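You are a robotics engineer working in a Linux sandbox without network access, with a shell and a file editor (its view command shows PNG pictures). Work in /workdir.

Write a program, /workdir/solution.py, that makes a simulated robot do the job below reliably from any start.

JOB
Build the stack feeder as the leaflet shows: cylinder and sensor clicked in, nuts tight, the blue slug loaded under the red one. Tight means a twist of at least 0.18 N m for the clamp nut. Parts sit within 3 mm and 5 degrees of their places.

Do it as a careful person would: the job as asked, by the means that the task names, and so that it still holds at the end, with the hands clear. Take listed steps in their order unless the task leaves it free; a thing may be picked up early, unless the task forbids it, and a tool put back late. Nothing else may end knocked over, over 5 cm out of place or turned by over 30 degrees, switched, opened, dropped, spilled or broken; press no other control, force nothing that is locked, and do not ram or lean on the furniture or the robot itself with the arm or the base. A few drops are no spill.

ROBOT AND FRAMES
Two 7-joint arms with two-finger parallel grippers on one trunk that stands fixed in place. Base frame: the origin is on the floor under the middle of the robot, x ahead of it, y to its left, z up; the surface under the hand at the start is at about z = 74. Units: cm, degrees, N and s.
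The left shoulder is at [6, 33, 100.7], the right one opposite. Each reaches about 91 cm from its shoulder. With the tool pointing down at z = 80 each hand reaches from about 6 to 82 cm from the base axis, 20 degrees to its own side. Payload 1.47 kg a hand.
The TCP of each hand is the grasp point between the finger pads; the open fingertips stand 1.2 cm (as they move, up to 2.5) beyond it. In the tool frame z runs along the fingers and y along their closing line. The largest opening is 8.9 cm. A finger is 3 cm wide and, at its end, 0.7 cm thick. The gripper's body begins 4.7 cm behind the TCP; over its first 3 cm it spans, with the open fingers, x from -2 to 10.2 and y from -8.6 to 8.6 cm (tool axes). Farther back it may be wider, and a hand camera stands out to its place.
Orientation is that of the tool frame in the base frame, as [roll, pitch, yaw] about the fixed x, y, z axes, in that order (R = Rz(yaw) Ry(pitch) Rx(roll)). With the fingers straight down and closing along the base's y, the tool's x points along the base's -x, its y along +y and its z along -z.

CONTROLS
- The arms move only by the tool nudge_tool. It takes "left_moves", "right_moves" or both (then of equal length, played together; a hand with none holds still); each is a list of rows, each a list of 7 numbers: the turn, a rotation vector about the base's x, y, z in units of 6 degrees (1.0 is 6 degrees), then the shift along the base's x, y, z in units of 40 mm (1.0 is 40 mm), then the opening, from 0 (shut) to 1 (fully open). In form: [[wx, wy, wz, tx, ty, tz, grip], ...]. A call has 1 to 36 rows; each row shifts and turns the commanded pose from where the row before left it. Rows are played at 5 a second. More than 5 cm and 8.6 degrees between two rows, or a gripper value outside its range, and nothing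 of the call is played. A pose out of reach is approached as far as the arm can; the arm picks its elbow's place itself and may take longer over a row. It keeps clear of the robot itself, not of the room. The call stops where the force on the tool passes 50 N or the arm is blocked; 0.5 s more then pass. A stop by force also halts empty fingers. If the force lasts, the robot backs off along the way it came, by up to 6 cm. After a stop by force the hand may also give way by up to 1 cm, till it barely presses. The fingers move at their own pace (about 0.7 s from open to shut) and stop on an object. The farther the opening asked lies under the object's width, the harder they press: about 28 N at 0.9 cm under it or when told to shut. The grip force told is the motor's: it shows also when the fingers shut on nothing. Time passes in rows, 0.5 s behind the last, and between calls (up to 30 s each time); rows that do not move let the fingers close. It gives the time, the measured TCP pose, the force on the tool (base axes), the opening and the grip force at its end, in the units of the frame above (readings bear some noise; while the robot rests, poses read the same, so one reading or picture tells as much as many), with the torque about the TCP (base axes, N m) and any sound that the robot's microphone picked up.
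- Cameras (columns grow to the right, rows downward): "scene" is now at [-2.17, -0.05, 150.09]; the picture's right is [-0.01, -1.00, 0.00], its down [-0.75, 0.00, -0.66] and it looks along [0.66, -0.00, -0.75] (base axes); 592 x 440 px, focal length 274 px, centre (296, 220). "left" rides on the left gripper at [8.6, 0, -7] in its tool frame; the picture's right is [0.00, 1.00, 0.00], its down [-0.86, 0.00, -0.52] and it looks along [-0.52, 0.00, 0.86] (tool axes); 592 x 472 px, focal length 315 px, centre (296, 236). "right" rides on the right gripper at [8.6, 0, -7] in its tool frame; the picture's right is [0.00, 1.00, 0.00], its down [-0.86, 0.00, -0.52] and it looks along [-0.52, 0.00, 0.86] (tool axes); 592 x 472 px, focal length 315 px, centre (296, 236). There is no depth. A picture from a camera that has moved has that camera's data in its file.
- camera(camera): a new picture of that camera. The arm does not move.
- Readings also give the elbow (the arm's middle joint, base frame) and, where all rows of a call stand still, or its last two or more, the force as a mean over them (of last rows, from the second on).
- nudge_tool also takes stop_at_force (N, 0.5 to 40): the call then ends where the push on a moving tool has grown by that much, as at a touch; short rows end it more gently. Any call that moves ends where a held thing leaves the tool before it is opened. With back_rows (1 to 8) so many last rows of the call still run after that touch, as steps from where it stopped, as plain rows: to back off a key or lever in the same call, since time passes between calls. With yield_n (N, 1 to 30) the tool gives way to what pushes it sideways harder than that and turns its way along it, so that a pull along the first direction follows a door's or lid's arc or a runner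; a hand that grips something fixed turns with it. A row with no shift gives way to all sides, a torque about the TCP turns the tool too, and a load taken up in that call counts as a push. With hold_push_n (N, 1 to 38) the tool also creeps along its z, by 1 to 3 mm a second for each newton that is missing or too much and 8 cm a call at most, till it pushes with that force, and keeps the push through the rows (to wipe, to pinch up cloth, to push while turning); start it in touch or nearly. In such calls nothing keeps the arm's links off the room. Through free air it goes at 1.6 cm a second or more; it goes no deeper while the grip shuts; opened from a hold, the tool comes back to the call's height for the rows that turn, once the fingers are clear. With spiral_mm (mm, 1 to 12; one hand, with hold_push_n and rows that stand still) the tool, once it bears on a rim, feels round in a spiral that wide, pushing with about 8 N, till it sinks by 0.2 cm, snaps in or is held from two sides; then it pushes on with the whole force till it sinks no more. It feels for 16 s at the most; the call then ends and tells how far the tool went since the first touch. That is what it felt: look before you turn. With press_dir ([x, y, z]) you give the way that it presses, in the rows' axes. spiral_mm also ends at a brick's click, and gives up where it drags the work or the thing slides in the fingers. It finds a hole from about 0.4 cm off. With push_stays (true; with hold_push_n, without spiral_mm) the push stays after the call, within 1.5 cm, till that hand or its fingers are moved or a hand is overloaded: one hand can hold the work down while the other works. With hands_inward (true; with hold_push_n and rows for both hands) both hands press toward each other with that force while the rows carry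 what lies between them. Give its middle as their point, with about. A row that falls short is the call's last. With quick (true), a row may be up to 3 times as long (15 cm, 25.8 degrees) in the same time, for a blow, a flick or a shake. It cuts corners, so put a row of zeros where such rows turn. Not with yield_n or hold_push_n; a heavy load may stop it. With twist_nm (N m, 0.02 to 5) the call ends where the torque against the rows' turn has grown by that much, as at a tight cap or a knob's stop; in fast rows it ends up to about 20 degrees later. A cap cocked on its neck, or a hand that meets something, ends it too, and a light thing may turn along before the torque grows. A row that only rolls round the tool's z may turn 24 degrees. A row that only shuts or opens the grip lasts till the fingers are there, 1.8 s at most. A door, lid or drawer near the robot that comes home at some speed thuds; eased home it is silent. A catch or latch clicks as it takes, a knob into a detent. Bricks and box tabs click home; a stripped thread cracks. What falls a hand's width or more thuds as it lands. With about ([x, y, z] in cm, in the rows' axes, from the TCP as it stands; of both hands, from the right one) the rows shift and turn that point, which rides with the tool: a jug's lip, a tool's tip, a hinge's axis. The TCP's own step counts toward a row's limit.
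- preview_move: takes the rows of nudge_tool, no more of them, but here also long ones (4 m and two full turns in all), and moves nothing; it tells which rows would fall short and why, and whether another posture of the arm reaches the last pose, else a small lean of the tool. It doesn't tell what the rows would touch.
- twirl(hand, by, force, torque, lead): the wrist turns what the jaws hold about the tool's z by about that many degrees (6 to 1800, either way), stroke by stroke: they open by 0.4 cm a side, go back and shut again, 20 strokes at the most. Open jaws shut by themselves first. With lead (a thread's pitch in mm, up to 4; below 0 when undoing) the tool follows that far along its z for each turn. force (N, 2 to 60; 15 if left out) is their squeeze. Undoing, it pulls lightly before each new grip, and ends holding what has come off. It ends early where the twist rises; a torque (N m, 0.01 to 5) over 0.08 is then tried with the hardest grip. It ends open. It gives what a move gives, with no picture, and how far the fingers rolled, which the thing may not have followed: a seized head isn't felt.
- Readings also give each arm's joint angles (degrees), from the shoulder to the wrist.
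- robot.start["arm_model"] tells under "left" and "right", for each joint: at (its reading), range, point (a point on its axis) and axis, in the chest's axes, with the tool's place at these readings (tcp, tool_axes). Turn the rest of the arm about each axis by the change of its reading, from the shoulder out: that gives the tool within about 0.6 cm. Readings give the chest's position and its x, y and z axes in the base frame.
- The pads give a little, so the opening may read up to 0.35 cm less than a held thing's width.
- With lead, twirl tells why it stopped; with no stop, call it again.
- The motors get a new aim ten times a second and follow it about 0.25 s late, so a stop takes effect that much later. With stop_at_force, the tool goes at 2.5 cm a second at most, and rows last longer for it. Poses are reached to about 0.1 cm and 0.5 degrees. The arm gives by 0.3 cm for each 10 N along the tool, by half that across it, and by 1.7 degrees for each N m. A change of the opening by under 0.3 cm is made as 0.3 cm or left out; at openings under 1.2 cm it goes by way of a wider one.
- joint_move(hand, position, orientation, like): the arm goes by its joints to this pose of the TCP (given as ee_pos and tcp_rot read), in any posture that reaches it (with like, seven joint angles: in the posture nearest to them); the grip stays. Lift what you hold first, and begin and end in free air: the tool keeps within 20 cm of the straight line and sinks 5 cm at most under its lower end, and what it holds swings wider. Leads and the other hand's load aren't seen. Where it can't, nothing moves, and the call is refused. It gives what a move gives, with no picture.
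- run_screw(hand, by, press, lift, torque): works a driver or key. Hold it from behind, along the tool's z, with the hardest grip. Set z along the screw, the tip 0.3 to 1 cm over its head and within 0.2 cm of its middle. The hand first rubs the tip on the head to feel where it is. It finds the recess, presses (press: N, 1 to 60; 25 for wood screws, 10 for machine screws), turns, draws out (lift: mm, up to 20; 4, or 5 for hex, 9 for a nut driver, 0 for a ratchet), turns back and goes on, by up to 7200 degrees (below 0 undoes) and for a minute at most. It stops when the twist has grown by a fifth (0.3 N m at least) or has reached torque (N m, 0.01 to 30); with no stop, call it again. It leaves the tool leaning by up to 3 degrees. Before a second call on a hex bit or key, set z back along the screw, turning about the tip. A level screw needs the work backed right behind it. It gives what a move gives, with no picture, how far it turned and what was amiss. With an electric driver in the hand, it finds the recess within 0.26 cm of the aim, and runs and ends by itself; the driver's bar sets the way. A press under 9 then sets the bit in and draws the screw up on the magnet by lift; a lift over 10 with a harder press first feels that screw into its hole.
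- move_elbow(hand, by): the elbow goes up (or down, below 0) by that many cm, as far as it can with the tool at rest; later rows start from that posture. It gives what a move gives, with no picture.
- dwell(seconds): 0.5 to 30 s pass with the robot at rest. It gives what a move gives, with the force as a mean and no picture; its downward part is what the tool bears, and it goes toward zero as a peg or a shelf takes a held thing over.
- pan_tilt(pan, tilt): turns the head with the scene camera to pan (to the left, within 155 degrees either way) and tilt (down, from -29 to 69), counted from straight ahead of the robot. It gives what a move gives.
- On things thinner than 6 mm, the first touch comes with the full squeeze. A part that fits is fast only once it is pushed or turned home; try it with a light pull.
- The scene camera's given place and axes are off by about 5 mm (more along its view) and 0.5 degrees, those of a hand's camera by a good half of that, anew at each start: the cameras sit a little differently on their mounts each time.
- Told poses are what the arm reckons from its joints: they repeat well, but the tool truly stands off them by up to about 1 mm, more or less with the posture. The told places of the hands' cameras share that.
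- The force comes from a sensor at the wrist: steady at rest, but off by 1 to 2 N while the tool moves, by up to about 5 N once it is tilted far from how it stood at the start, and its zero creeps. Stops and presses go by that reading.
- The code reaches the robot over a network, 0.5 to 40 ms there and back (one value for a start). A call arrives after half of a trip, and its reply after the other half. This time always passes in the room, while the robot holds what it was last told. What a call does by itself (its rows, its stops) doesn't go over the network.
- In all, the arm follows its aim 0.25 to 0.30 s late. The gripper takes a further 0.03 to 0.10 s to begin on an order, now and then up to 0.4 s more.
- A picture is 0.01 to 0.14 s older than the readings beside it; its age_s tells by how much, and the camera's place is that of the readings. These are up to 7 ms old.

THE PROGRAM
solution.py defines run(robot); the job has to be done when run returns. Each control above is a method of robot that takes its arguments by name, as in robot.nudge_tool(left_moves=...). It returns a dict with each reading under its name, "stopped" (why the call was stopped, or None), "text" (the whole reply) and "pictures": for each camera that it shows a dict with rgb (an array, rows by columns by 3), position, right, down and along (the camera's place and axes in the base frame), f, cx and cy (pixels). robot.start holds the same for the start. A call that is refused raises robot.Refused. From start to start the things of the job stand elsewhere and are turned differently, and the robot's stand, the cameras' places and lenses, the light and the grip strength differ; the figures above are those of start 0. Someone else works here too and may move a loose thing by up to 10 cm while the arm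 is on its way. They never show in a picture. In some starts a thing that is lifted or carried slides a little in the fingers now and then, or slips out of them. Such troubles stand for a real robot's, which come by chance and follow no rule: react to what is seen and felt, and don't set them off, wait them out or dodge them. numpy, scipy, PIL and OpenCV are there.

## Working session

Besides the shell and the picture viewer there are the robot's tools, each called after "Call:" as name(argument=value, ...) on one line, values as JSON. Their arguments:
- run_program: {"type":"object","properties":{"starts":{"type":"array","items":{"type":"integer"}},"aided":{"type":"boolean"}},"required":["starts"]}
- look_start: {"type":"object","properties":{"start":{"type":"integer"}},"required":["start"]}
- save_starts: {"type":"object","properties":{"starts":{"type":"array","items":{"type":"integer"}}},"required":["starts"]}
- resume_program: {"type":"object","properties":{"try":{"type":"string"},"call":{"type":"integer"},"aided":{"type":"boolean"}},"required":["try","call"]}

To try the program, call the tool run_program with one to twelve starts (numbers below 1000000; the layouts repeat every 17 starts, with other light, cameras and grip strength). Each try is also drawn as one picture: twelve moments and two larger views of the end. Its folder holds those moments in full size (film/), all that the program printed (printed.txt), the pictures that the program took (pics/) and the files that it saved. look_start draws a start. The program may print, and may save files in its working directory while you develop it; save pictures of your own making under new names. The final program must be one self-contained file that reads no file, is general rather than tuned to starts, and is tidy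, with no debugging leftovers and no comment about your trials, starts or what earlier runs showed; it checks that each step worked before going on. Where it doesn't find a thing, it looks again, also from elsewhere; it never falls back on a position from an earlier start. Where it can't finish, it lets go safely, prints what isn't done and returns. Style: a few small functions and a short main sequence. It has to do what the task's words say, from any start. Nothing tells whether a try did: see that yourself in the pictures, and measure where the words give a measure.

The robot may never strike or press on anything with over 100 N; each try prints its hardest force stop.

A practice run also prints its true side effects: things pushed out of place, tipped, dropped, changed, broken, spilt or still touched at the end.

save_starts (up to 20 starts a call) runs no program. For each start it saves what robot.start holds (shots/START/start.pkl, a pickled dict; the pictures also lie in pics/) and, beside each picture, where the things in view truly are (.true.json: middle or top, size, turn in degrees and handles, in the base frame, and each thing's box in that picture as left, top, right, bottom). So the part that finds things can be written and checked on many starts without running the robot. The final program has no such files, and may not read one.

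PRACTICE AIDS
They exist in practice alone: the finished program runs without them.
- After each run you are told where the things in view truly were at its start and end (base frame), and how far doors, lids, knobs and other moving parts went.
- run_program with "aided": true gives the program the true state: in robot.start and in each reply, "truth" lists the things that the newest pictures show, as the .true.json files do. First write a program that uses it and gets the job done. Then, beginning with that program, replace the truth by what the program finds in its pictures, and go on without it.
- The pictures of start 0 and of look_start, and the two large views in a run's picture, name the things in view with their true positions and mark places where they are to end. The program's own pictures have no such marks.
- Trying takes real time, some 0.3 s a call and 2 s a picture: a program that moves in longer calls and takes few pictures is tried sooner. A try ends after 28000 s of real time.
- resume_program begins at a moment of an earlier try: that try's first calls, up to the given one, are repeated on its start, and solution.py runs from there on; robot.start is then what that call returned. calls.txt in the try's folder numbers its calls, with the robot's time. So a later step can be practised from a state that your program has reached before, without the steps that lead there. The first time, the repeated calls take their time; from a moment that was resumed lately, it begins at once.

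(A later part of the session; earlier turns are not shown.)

View /workdir/v/a.png

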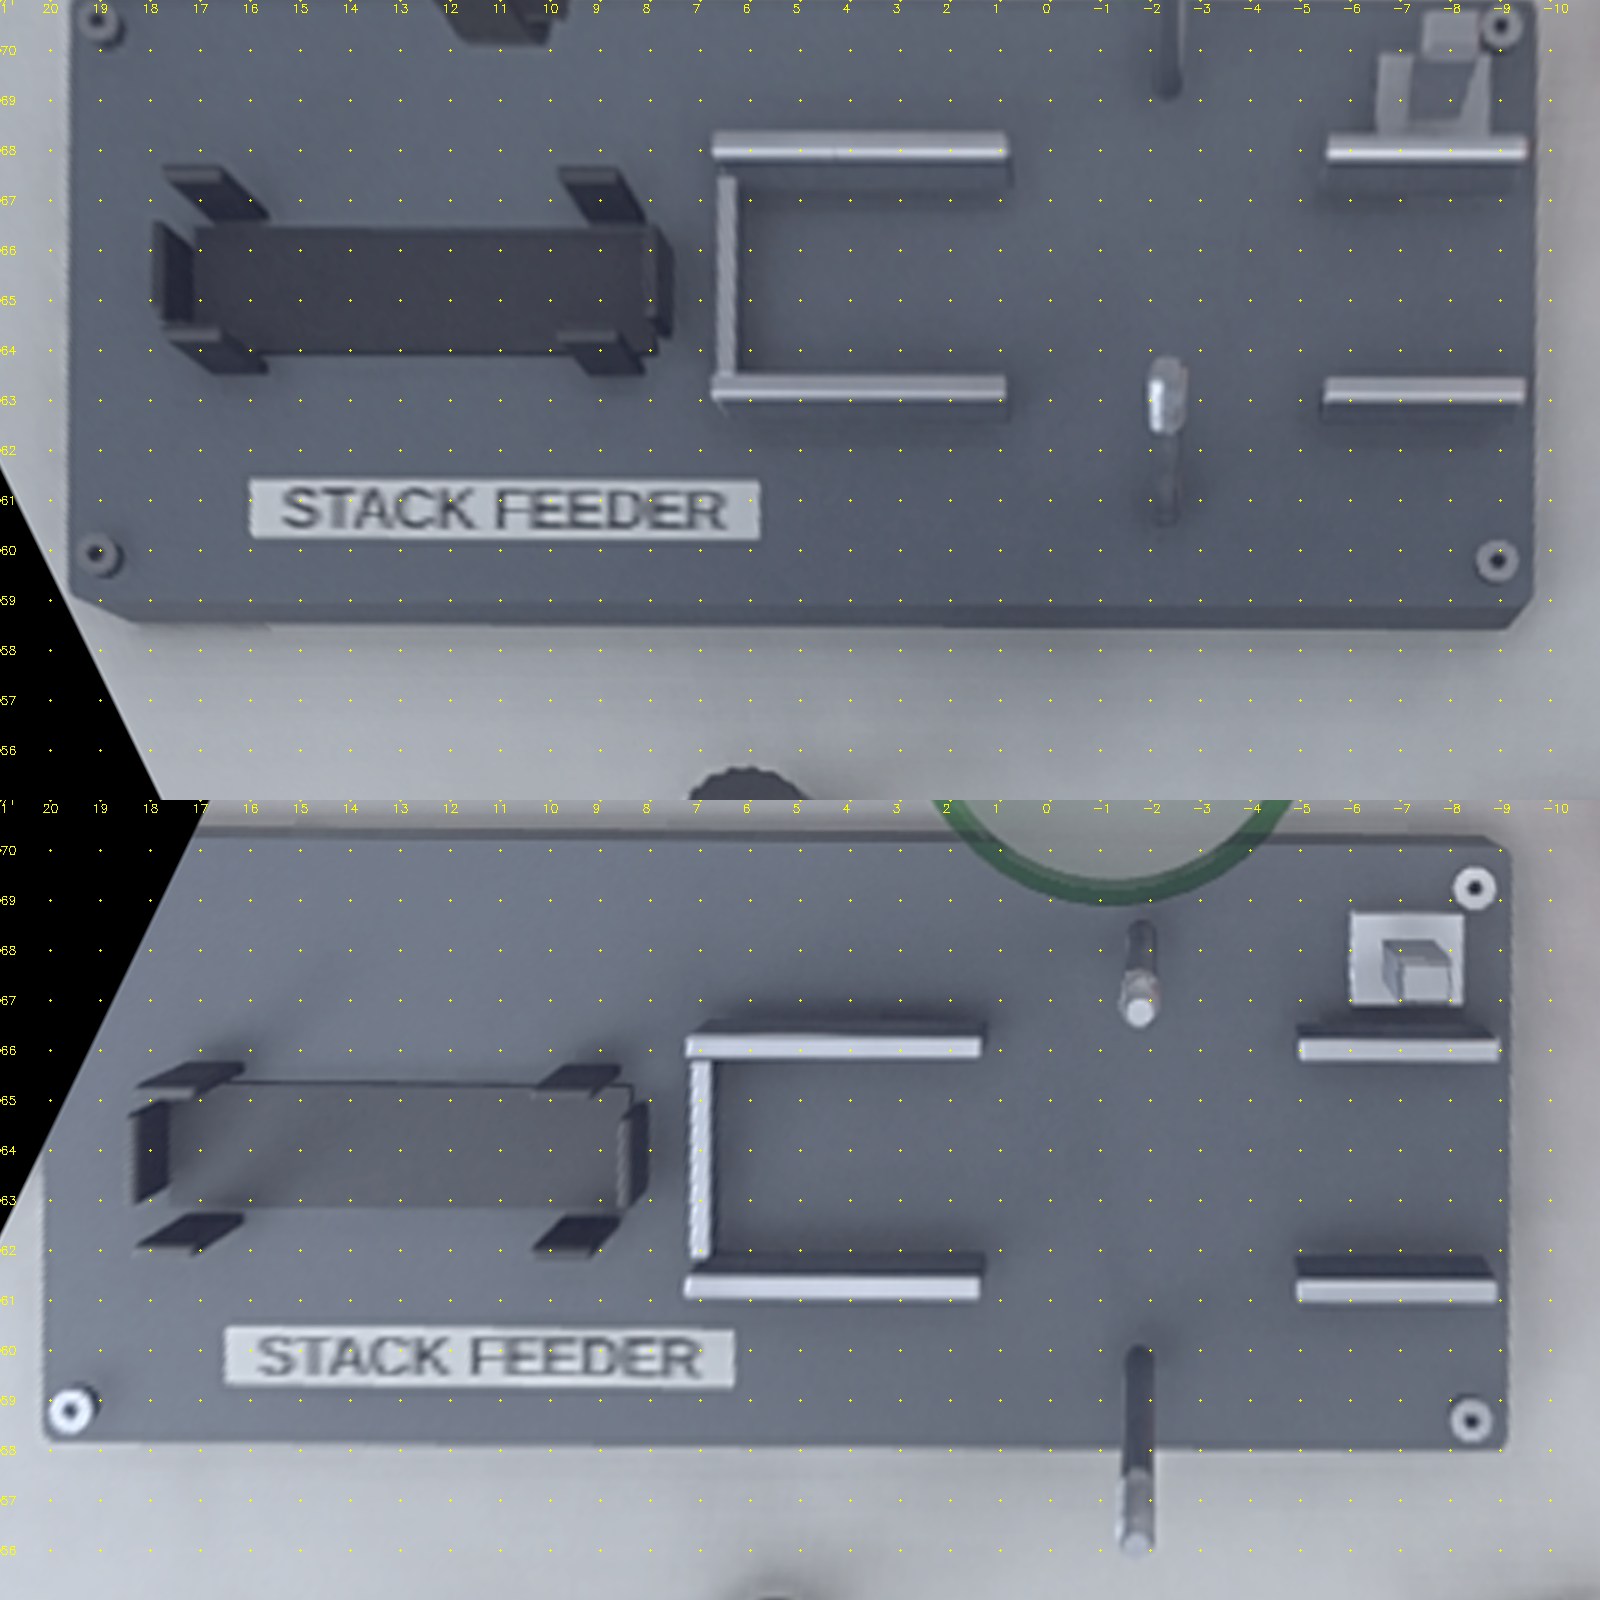

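```bash
cd /workdir; cat > geo.py <<'EOF'
import numpy as np, cv2, pickle
from scipy.spatial.transform import Rotation
from scipy.ndimage import map_coordinates

def pose(shift=(0, 0, 0), turn=(0, 0, 0)):
    T = np.eye(4); T[:3, :3] = Rotation.from_rotvec(turn, degrees=True).as_matrix(); T[:3, 3] = shift
    return T
def apply(T, P): return np.asarray(P) @ T[:3, :3].T + T[:3, 3]
inv = np.linalg.inv

def prism(outline, lo, hi, axis, solid=True):
    n = len(outline)
    V = np.roll(np.vstack([np.c_[outline, np.full(n, z)] for z in (lo, hi)]), axis + 1, 1)
    up = np.eye(3)[axis]
    N = np.cross(np.roll(V[:n], -1, 0) - V[:n], up); N /= np.linalg.norm(N, axis=1)[:, None]
    rows = []
    for i in range(n):
        j = (i + 1) % n
        edges = [(V[n + i], V[n + j], N[i], up, 0)]
        if abs(hi - lo) > .03: edges += [(V[i], V[j], N[i], -up, 0), (V[i], V[n + i], N[i - 1], N[i], n > 8)]
        for a, b, n0, n1, smooth in edges:
            L = np.linalg.norm(b - a); k = int(np.ceil(L / .273))
            if n > 8 and not smooth and L < .1 and i % 2: continue
            for s in (np.arange(k) + .5) / k:
                rows.append([*(a + s * (b - a)), *((b - a) / L), *n0, *(n1 if solid else n0 * 0 + up), smooth])
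    planes = np.vstack([np.c_[N, (N * V[:n]).sum(1)], [*up, hi], [*-up, -lo]])
    return dict(V=V, E=np.array(rows), planes=planes, solid=solid)
def box(x0, x1, y0, y1, z0, z1):
    x0, x1 = sorted((x0, x1)); y0, y1 = sorted((y0, y1))
    return prism(np.array([(x0, y0), (x1, y0), (x1, y1), (x0, y1)]), z0, z1, 2)
def rod(r, lo, hi, at=(0, 0), axis=2):
    a = np.arange(32) * np.pi / 16
    return prism(np.c_[np.cos(a), np.sin(a)] * r * 1.003 + at, lo, hi, axis)

def blocked(solids, eye, P):
    hit = np.zeros(len(P), bool)
    for s in solids:
        N, d = s['planes'][:, :3], s['planes'][:, 3] - .004
        a = N @ eye - d; b = P @ N.T - d
        with np.errstate(divide='ignore', invalid='ignore'):
            t = a / (a - b)
        tin = np.where(b < a, t, 0).max(1); tout = np.where(b > a, t, 1).min(1)
        hit |= np.maximum(tin, 0) < np.minimum(tout, 1)
    return hit

def edges(model): return np.vstack([s['E'] for s in model])
def visible(model, eye, buried=True):
    E = edges(model); v = eye - E[:, :3]
    f0, f1 = (E[:, 6:9] * v).sum(1) > 0, (E[:, 9:12] * v).sum(1) > 0
    ok = np.where(E[:, 12] > 0, f0 ^ f1, f0 | f1)
    own = np.concatenate([np.full(len(s['E']), k) for k, s in enumerate(model)])
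    for k, s in enumerate(model):
        ok &= ~(((E[:, :3] @ s['planes'][:, :3].T - s['planes'][:, 3]).max(1) < .004) & (own != k))
    i = np.flatnonzero(ok)
    return i[~blocked(model, eye, E[i, :3])]

def cam_pose(p):
    T = np.eye(4); R = np.c_[p['right'], p['down'], p['along']]; u, _, v = np.linalg.svd(R)
    T[:3, :3] = u @ v; T[:3, 3] = p['position']; return T
def proj(P, p, k=(0, 0)):
    x = P[:, :2] / P[:, 2:]
    x = x * (1 + k[0] + k[1] * (x ** 2).sum(1, keepdims=True))
    return x * p['f'] + (p['cx'] - .5, p['cy'] - .5)

def find_edges(img, uv, n, reach):
    s = np.arange(-reach - 1, reach + 1.01, .5)
    q = (uv[:, None] + n[:, None] * s[:, None]).astype('f4')
    t = np.c_[-n[:, 1], n[:, 0]][:, None].astype('f4')
    prof = sum(np.stack([map_coordinates(img[..., c], [(q + d * t)[..., 1], (q + d * t)[..., 0]], order=1, mode='nearest') for c in range(3)], -1) for d in (-1, 0, 1)) / 3
    g = np.linalg.norm(prof[:, 2:] - prof[:, :-2], axis=2); s = s[1:-1]
    peak = (g[:, 1:-1] >= g[:, :-2]) & (g[:, 1:-1] > g[:, 2:])
    k = (np.sqrt(g[:, 1:-1]) * peak * np.exp(-.5 * (s[1:-1] / reach) ** 2)).argmax(1) + 1
    i = np.arange(len(uv)); a, b, c = g[i, k - 1], g[i, k], g[i, k + 1]
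    off = s[k] + .25 * np.clip((a - c) / np.minimum(a - 2 * b + c, -1e-6), -1, 1)
    return off, b * peak.any(1)
EOF
cat > measure.py <<'EOF'
from geo import *
import glob
def ld(f):
    p = pickle.load(open(f, 'rb')); p['img'] = cv2.GaussianBlur(p['rgb'].astype('f4'), (0, 0), .7); p['T'] = cam_pose(p); p['name'] = f
    p['side'] = 'L' if ('clipL' in f or 'cyl' in f or '004_' in f and 'hand' not in f or '002_' in f) else 'R'
    return p
def camfix(D, s): return pose([D[s + k] for k in 'xyz'], [D[s + k] for k in 'abc'])
def solve(D, free, views, build, place, reaches=(8, 5, 3, 2, 1.5, 1.5), prior={}, out=None, verbose=True):
    """views: pictures; build(D,p)->model; place(D,p)->part pose in the base frame."""
    def C(D, p): return inv(p['T'] @ camfix(D, p['side'])) @ place(D, p)
    def K(D, p): return (D[p['side'] + 'f'], D[p['side'] + 'k'])
    D0 = dict(D)
    for reach in reaches:
        obs = []
        cache = {}
        def M(D, p):
            key = (p.get('w'), tuple(v for k, v in D.items() if k[0] not in 'LRP'))
            if key not in cache: m = build(D, p); cache[key] = (m, edges(m))
            return cache[key]
        for p in views:
            m, E = M(D, p); T = C(D, p); i = visible(m, inv(T)[:3, 3])
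            i = i[apply(T, E[i, :3])[:, 2] > 2]
            uv = proj(apply(T, E[i, :3]), p, K(D, p)); t = proj(apply(T, E[i, :3] + .01 * E[i, 3:6]), p, K(D, p)) - uv
            ln = np.linalg.norm(t, axis=1); n = np.c_[-t[:, 1], t[:, 0]] / ln[:, None]
            ok = (uv > 6).all(1) & (uv[:, 0] < 585) & (uv[:, 1] < 465) & (ln > .03)
            if not p.get('w'): ok &= ~((uv[:, 1] > 295) & (abs(uv[:, 0] - 296) > 108))
            i, uv, n = i[ok], uv[ok], n[ok]
            off, g = find_edges(p['img'], uv, n, reach)
            obs.append((p, i, uv + n * off[:, None], n, np.clip((g - 2) / 10, 0, 1), len(E)))
        def res(D):
            r = []
            for p, i, q, n, w, ne in obs:
                E = M(D, p)[1]
                if len(E) != ne: return None
                r.append(((proj(apply(C(D, p), E[i, :3]), p, K(D, p)) - q) * n).sum(1))
            return np.concatenate(r)
        r0 = res(D); w0 = np.concatenate([o[4] for o in obs]); J = []
        for k in free:
            for h in (1e-4, -1e-4):
                r = res({**D, k: D[k] + h})
                if r is not None: J.append((r - r0) / h); break
            else: J.append(r0 * 0)
        J = np.array(J).T; x = np.zeros(len(free)); lam = np.array([1 / prior.get(k, .2 if k[0] not in 'LRP' else 1.) ** 2 for k in free])
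        d0 = np.array([D[k] - D0[k] for k in free])
        for _ in range(8):
            w = w0 / (1 + ((r0 + J @ x) / (reach * .3)) ** 2)
            H = (J.T * w) @ J + np.diag(lam); x = -np.linalg.solve(H, J.T @ (w * r0) + lam * d0)
        for k, d in zip(free, x): D[k] += d
    sd = np.sqrt(np.diag(inv(H)))
    if verbose:
        print('rms', np.sqrt((w * (r0 + J @ x) ** 2).sum() / w.sum()), 'n', w.sum())
        print('  '.join('%s=%.3f(%.3f)' % (k, D[k], s) for k, s in zip(free, sd)))
    ims = []
    for p, i, q, n, w, ne in obs:
        im = cv2.resize(p['rgb'][..., ::-1], None, fx=3, fy=3, interpolation=cv2.INTER_CUBIC)
        uv = proj(apply(C(D, p), edges(build(D, p))[i, :3]), p, K(D, p)) if len(edges(build(D, p))) == ne else q
        for u in uv: cv2.circle(im, tuple(((u * 3 + 1) * 16).astype(int)), 14, (0, 255, 255), -1, cv2.LINE_AA, 4)
        lo = np.maximum(uv.min(0) * 3 - 20, 0).astype(int); hi = (uv.max(0) * 3 + 20).astype(int)
        ims.append(im[lo[1]:hi[1], lo[0]:hi[0]][::-1, ::-1])
    return ims
def sheet(ims, out, W=1800):
    rows = []; row = []
    for im in ims:
        if sum(i.shape[1] for i in row) + im.shape[1] > W and row: rows.append(row); row = []
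        row.append(im)
    rows.append(row); S = np.zeros((sum(max(i.shape[0] for i in r) for r in rows), W, 3), 'u1'); y = 0
    for r in rows:
        x = 0
        for i in r: S[y:y + i.shape[0], x:x + i.shape[1]] = i[:, :W - x]; x += i.shape[1]
        y += max(i.shape[0] for i in r)
    cv2.imwrite(out, S)
CAM = {s + k: 0. for s in 'LR' for k in 'xyzabcfk'}
EOF
cat > m_plate.py <<'EOF'
from measure import *
import json
def build(D, p):
    g = lambda k: D[k]
    m = [box(-g('hx'), g('hx'), -g('hy'), g('hy'), -g('th'), 0), box(g('l0'), g('l1'), g('l2'), g('l3'), 0, .02),
         box(g('s0'), g('s1'), -g('sw'), g('sw'), 0, g('sh')), box(g('c0'), g('c1'), -g('cw'), g('cw'), 0, g('ch')),
         box(g('gx') - g('bx'), g('gx') + g('bx'), g('gy') - g('by'), g('gy') + g('by'), 0, .02),
         box(g('gx') - g('ga'), g('gx') + g('ga'), g('gy') - g('gb'), g('gy') + g('gb'), 0, g('gh'))]
    cm = (g('c0') + g('c1')) / 2
    for s in (-1, 1):
        m += [box(g('r0'), g('r1'), s * g('ri'), s * g('ro'), 0, g('rh')), box(g('r2'), g('r3'), s * g('ri'), s * g('ro'), 0, g('rh')),
              rod(g('ur'), 0, g('uh'), (g('ux'), s * g('uy'))), box(cm + s * g('e0'), cm + s * g('e1'), -g('ew'), g('ew'), 0, g('eh'))]
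        for t in (-1, 1):
            m += [box(cm + s * g('t0'), cm + s * g('t1'), t * g('ti'), t * g('to'), 0, g('tz')), rod(g('wr'), 0, .025, (s * g('wx'), t * g('wy')))]
    return m
def place(D, p): return pose([D['Px'], D['Py'], D['Pz']], [0, 0, D['Pa']])
if __name__ == '__main__':
    G = dict(hx=14.5, hy=6, th=1.2, l0=-11, l1=-.9, l2=-4.75, l3=-3.6, s0=-1.5, s1=-1.15, sw=1.9, sh=.6, c0=-12.05, c1=-2.9, cw=1.2, ch=.1, gx=12.5, gy=3.75, bx=1.1, by=.9, ga=.5, gb=.35, gh=1.2,
         r0=-1.5, r1=4.15, r2=10.35, r3=14.15, ri=2.1, ro=2.5, rh=.8, ur=.3, uh=4.8, ux=7.25, uy=4.2, e0=4.6, e1=4.85, ew=.9, eh=1., t0=3.3, t1=4.4, ti=1.35, to=1.6, tz=1.4, wr=.42, wx=13.8, wy=5.25)
    D = {**CAM, **G, 'Px': 64.5, 'Py': 5.2, 'Pz': 75.2, 'Pa': -90.3}
    F = 'runs/003_start0/'
    vR = [ld(f) for f in sorted(glob.glob(F + 'studs*.pkl') + glob.glob(F + 'peg*.pkl') + [F + 'clip_0_-25.pkl', F + 'pusher_-270_0.pkl'])]
    vL = [ld(f) for f in sorted(glob.glob(F + 'clipL*.pkl'))] + [ld('runs/002_start0/plate.pkl'), ld(F + 'cyl_270_-25.pkl')]
    D['Rx'] = .15; D['Ry'] = -.3
    P = ['Px', 'Py', 'Pz', 'Pa']; cams = [s + k for s in 'LR' for k in 'xyzabc']
    solve(D, P + cams, vR + vL, lambda D, p: build(D, p)[:2], place, (16, 12, 8, 5, 3))
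    ims = solve(D, P + cams + [k for k in G if k != 'hx'], vR + vL, build, place, (4, 3, 3, 2, 2))
    ims = solve(D, P + cams + list(G) + ['Lf', 'Lk', 'Rf', 'Rk'], vR + vL, build, place, (2, 2, 1.5, 1.5))
    json.dump(D, open('plate.json', 'w'))
    sheet([ims[i] for i in (1, 6, 7, 11)], 'v/a.png')
EOF
time python3 m_plate.py
```

```text
rms 0.4588950146859719 n 4100.374273734983
Px=64.457(0.002)  Py=5.182(0.003)  Pz=75.266(0.010)  Pa=-89.921(0.011)  Lx=0.331(0.010)  Ly=0.068(0.009)  Lz=0.045(0.010)  La=0.085(0.018)  Lb=0.062(0.027)  Lc=-0.056(0.020)  Rx=0.117(0.008)  Ry=-0.325(0.012)  Rz=0.038(0.009)  Ra=0.119(0.021)  Rb=0.320(0.018)  Rc=-0.238(0.012)
rms 0.4355671631276192 n 8026.739233345487
Px=64.451(0.001)  Py=5.184(0.003)  Pz=75.215(0.008)  Pa=-89.931(0.009)  Lx=0.342(0.006)  Ly=0.039(0.007)  Lz=0.091(0.009)  La=0.087(0.014)  Lb=0.039(0.018)  Lc=-0.065(0.014)  Rx=0.099(0.005)  Ry=-0.380(0.008)  Rz=0.108(0.008)  Ra=0.065(0.016)  Rb=0.349(0.013)  Rc=-0.243(0.009)  hy=5.997(0.002)  th=1.156(0.006)  l0=-10.820(0.011)  l1=-0.762(0.011)  l2=-4.769(0.004)  l3=-3.612(0.005)  s0=-1.399(0.007)  s1=-1.047(0.007)  sw=1.913(0.010)  sh=0.562(0.009)  c0=-11.833(0.009)  c1=-2.753(0.009)  cw=1.253(0.004)  ch=0.142(0.007)  gx=12.412(0.007)  gy=3.808(0.006)  bx=1.100(0.010)  by=0.893(0.008)  ga=0.500(0.007)  gb=0.401(0.007)  gh=1.485(0.013)  r0=-1.387(0.008)  r1=4.149(0.008)  r2=10.234(0.009)  r3=13.976(0.010)  ri=2.076(0.003)  ro=2.484(0.003)  rh=0.856(0.004)  ur=0.287(0.003)  uh=4.815(0.013)  ux=7.196(0.005)  uy=4.193(0.004)  e0=4.614(0.008)  e1=4.810(0.007)  ew=0.881(0.008)  eh=0.715(0.010)  t0=3.126(0.006)  t1=4.259(0.006)  ti=1.384(0.005)  to=1.615(0.005)  tz=1.143(0.007)  wr=0.351(0.004)  wx=13.787(0.006)  wy=5.222(0.006)
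rms 0.36266488208630504 n 7173.740165796535
Px=64.451(0.001)  Py=5.182(0.003)  Pz=75.217(0.008)  Pa=-89.923(0.010)  Lx=0.347(0.007)  Ly=0.040(0.008)  Lz=0.131(0.018)  La=0.095(0.018)  Lb=0.027(0.020)  Lc=-0.068(0.016)  Rx=0.098(0.006)  Ry=-0.382(0.009)  Rz=0.189(0.015)  Ra=0.072(0.018)  Rb=0.348(0.013)  Rc=-0.240(0.009)  hx=14.493(0.004)  hy=5.994(0.003)  th=1.163(0.006)  l0=-10.821(0.012)  l1=-0.766(0.012)  l2=-4.772(0.005)  l3=-3.610(0.005)  s0=-1.402(0.007)  s1=-1.046(0.007)  sw=1.915(0.010)  sh=0.550(0.010)  c0=-11.837(0.010)  c1=-2.760(0.010)  cw=1.253(0.004)  ch=0.144(0.007)  gx=12.411(0.007)  gy=3.805(0.006)  bx=1.094(0.011)  by=0.890(0.009)  ga=0.500(0.008)  gb=0.400(0.008)  gh=1.486(0.014)  r0=-1.389(0.009)  r1=4.153(0.009)  r2=10.229(0.010)  r3=13.980(0.011)  ri=2.072(0.003)  ro=2.487(0.003)  rh=0.852(0.004)  ur=0.292(0.003)  uh=4.817(0.014)  ux=7.198(0.005)  uy=4.186(0.005)  e0=4.609(0.009)  e1=4.817(0.008)  ew=0.878(0.009)  eh=0.724(0.011)  t0=3.139(0.007)  t1=4.253(0.007)  ti=1.369(0.006)  to=1.620(0.005)  tz=1.140(0.008)  wr=0.359(0.005)  wx=13.792(0.007)  wy=5.224(0.007)  Lf=-0.002(0.001)  Lk=-0.002(0.001)  Rf=-0.004(0.001)  Rk=-0.000(0.001)
real	0m13.840s
user	0m14.805s
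sys	0m0.464s
```

View /workdir/v/a.png

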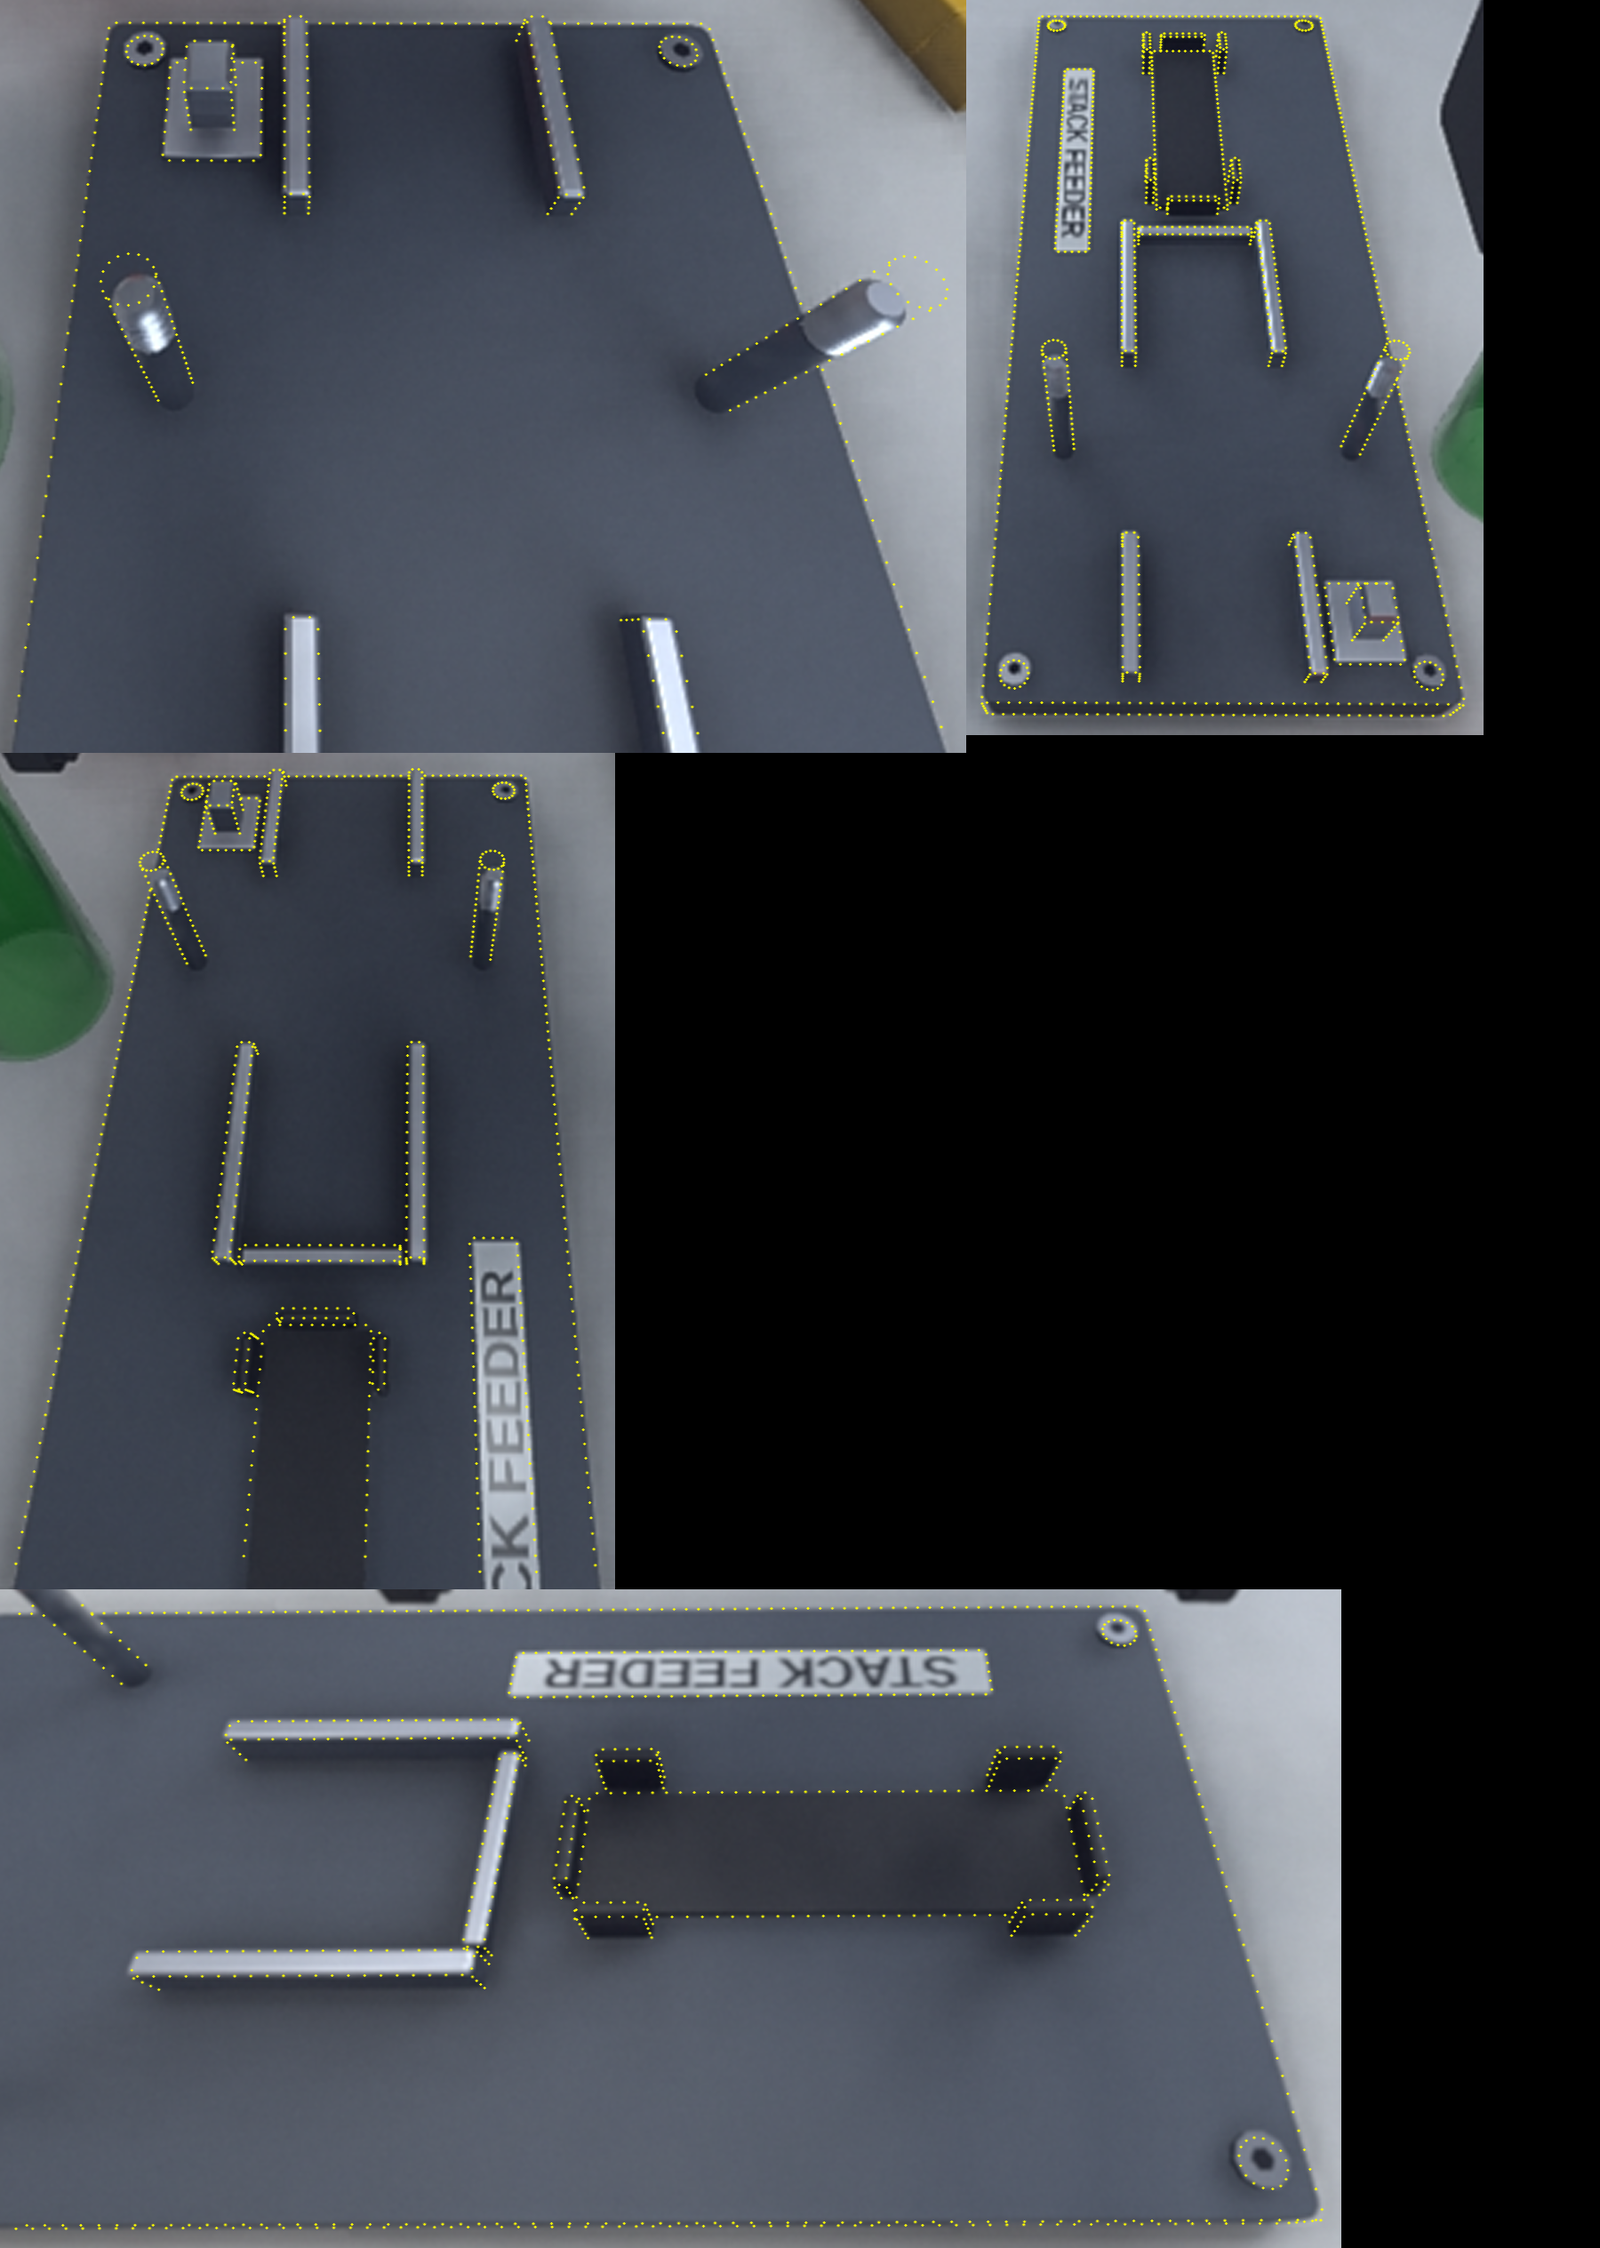

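```bash
cd /workdir; cat > m_parts.py <<'EOF'
from measure import *
import json, m_plate
D = json.load(open('plate.json')); D.update(Lf=0, Lk=0, Rf=0, Rk=0, uh=4.5, wr=.45)
F = 'runs/003_start0/'; F4 = 'runs/004_start0/'
L = lambda *pats: [ld(f) for pat in pats for f in sorted(glob.glob(pat))]
vs = L(F + 'studs*.pkl', F + 'peg*.pkl', F + 'clip*.pkl', 'runs/002_start0/plate.pkl', F + 'cyl_270_-25.pkl')
solve(D, ['Px', 'Py', 'Pz', 'Pa', 'uh', 'wr', 'ur'] + [s + k for s in 'LR' for k in 'xyzabc'], vs, m_plate.build, m_plate.place, (3, 2, 2, 1.5))
C = {k: D[k] for k in CAM}; json.dump(C, open('cam0.json', 'w'))
out = []
def go(name, G, build, xyz, yaw, R0, views, fixed=(), show=(0, 1), rnd=False):
    print('==', name)
    D = {**C, **G, 'Px': xyz[0], 'Py': xyz[1], 'Pz': xyz[2], 'Pa': yaw}
    place = lambda D, p: pose([D['Px'], D['Py'], D['Pz']], [0, 0, D['Pa']]) @ pose(turn=R0)
    P = ['Px', 'Py'] + ([] if rnd else ['Pa'])
    b = lambda D, p: build(type('o', (), D))
    solve(D, P, views, b, place, (5, 3), verbose=False)
    ims = solve(D, P + ['Pz'] + [k for k in G if k not in fixed], views, b, place, (4, 4, 3, 3, 2, 2, 1.5), prior={'Pz': .02})
    out.extend(ims[i] for i in show)
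go('pusher', dict(hx=3, hy=2, h=2.2, a=-2.3, b=-1.7, n=.4, w=.8, fl=.55), lambda g: [box(g.b, g.hx, -g.hy, g.hy, 0, g.h), box(-g.hx, g.b, -g.hy, g.hy, 0, g.fl)] +
   [m for s in (-1, 1) for m in (box(-g.hx, g.a, s * g.n, s * g.hy, g.fl, g.h), box(g.a, g.b, s * g.w, s * g.hy, g.fl, g.h))], (47.7, 14.4, 74), 74, (0, 0, 0), L(F4 + 'pusher*.pkl'), show=(3, 4))
go('cyl', dict(hl=4.5, c=3.1, s=1.3, r=1.12, rr=.25, k0=7.35, k1=7.7, kr=.65, px=3.8, pr=.38, pz=2.0, br=.45, bz=2.3), lambda g: [box(-g.hl, -g.c, -g.s, g.s, -g.s, g.s), box(g.c, g.hl, -g.s, g.s, -g.s, g.s), rod(g.r, -g.c, g.c, axis=0), rod(g.rr, g.hl, g.k0, axis=0), rod(g.kr, g.k0, g.k1, axis=0)] +
   [m for s in (-1, 1) for m in (rod(g.pr, g.s, g.pz, (s * g.px, 0)), rod(g.br, g.pz, g.bz, (s * g.px, 0)))], (64.6, 32.6, 75.3), 179, (90, 0, 0), L(F + 'cyl*.pkl'), show=(0, 2))
go('sensor', dict(hx=1, hy=.8, hz=2, sx=.55, sy=.45, m=-.6), lambda g: [box(-g.hx, g.hx, -g.hy, g.hy, -g.hz, g.hz), prism(np.array([(-g.sx, -g.sy), (g.sx, -g.sy), (g.sx, g.sy), (-g.sx, g.sy)]), -g.hz - .04, -g.hz, 2)], (53, -10.1, 74.8), 16, (90, 0, 0), L(F + 'sensor*.pkl'), show=(2,))
go('nut', dict(r=1.27, h=3, k=1.8, n=.7, fr=.95, fh=.25, hr=.32), lambda g: [rod(g.r, g.k, g.h), rod(g.n, g.fh, g.k), rod(g.fr, 0, g.fh), rod(g.hr, g.h, g.h + .02)], (52.7, -22, 74), 0, (0, 0, 0), L(F + 'nut*.pkl'), show=(0, 2), rnd=True)
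go('bridge', dict(hx=2.8, hy=5.4, g=2.2, lh=2.7, h=3.4, cr=2.8, ch=4.7, ci=2.45, hr=.33, uy=4.2), lambda g: [box(-g.hx, g.hx, -g.hy, g.hy, g.lh, g.h), rod(g.cr, g.h, g.ch), rod(g.ci, g.ch, g.ch + .02)] +
   [m for s in (-1, 1) for m in (box(-g.hx, g.hx, s * g.g, s * g.hy, 0, g.lh), rod(g.hr, g.h, g.h + .02, (0, s * g.uy)))], (71.5, -18.1, 74), 166, (0, 0, 0), L(F + 'bridge*.pkl'), show=(0, 1))
go('tube', dict(r=2.4, h=10, ri=2.15), lambda g: [rod(g.r, 0, g.h), rod(g.ri, g.h, g.h + .02)], (73.9, -1.7, 74), 0, (0, 0, 0), L(F + 'tube*.pkl', F + 'studs_-90_0.pkl', F + 'studs_-180_0.pkl', F4 + 'hand_side.pkl'), show=(0,), rnd=True)
sheet(out, 'v/a.png')
EOF
time python3 m_parts.py
```

```text
rms 0.3780992885593338 n 6553.689043942333
Px=64.450(0.001)  Py=5.181(0.002)  Pz=75.211(0.007)  Pa=-89.918(0.009)  uh=4.308(0.011)  wr=0.367(0.005)  ur=0.282(0.003)  Lx=0.346(0.007)  Ly=0.031(0.007)  Lz=0.101(0.008)  La=0.077(0.015)  Lb=0.029(0.019)  Lc=-0.065(0.015)  Rx=0.094(0.006)  Ry=-0.379(0.008)  Rz=0.118(0.007)  Ra=0.074(0.016)  Rb=0.360(0.014)  Rc=-0.263(0.010)
== pusher
rms 0.38559371542979753 n 404.8996230482524
Px=47.614(0.003)  Py=14.300(0.005)  Pa=74.107(0.085)  Pz=73.988(0.012)  hx=2.979(0.005)  hy=1.969(0.004)  h=2.182(0.014)  a=-2.113(0.013)  b=-1.494(0.011)  n=0.390(0.007)  w=0.805(0.010)  fl=0.725(0.039)
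== cyl
rms 0.4120811785692885 n 727.7906047717166
Px=64.582(0.004)  Py=32.592(0.003)  Pa=179.496(0.042)  Pz=75.296(0.004)  hl=4.480(0.006)  c=2.940(0.005)  s=1.263(0.005)  r=1.105(0.004)  rr=0.154(0.009)  k0=7.390(0.008)  k1=7.705(0.008)  kr=0.664(0.006)  px=3.715(0.008)  pr=0.447(0.011)  pz=2.000(0.200)  br=0.447(0.009)  bz=2.221(0.010)
== sensor
rms 0.38753979055623305 n 204.79985422328804
Px=52.917(0.004)  Py=-10.134(0.005)  Pa=16.742(0.166)  Pz=74.831(0.011)  hx=0.974(0.004)  hy=0.775(0.013)  hz=1.979(0.005)  sx=0.519(0.018)  sy=0.404(0.035)  m=-0.600(0.200)
== nut
rms 0.4107094370886938 n 163.4101402209869
Px=52.647(0.006)  Py=-22.052(0.006)  Pz=74.013(0.016)  r=1.273(0.007)  h=2.985(0.018)  k=1.843(0.028)  n=0.753(0.022)  fr=0.971(0.009)  fh=0.029(0.023)  hr=0.325(0.010)
== bridge
rms 0.43630414276914337 n 528.2211978838004
Px=71.435(0.005)  Py=-18.063(0.004)  Pa=165.922(0.075)  Pz=73.995(0.015)  hx=2.769(0.006)  hy=5.385(0.006)  g=2.092(0.010)  lh=2.663(0.022)  h=3.483(0.017)  cr=2.794(0.005)  ch=4.616(0.016)  ci=2.425(0.006)  hr=0.338(0.008)  uy=4.197(0.011)
== tube
rms 0.385835388951729 n 366.6773825278681
Px=73.871(0.005)  Py=-1.706(0.004)  Pz=74.009(0.016)  r=2.388(0.004)  h=9.988(0.018)  ri=2.085(0.005)
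real	0m6.458s
user	0m6.997s
sys	0m0.224s
```

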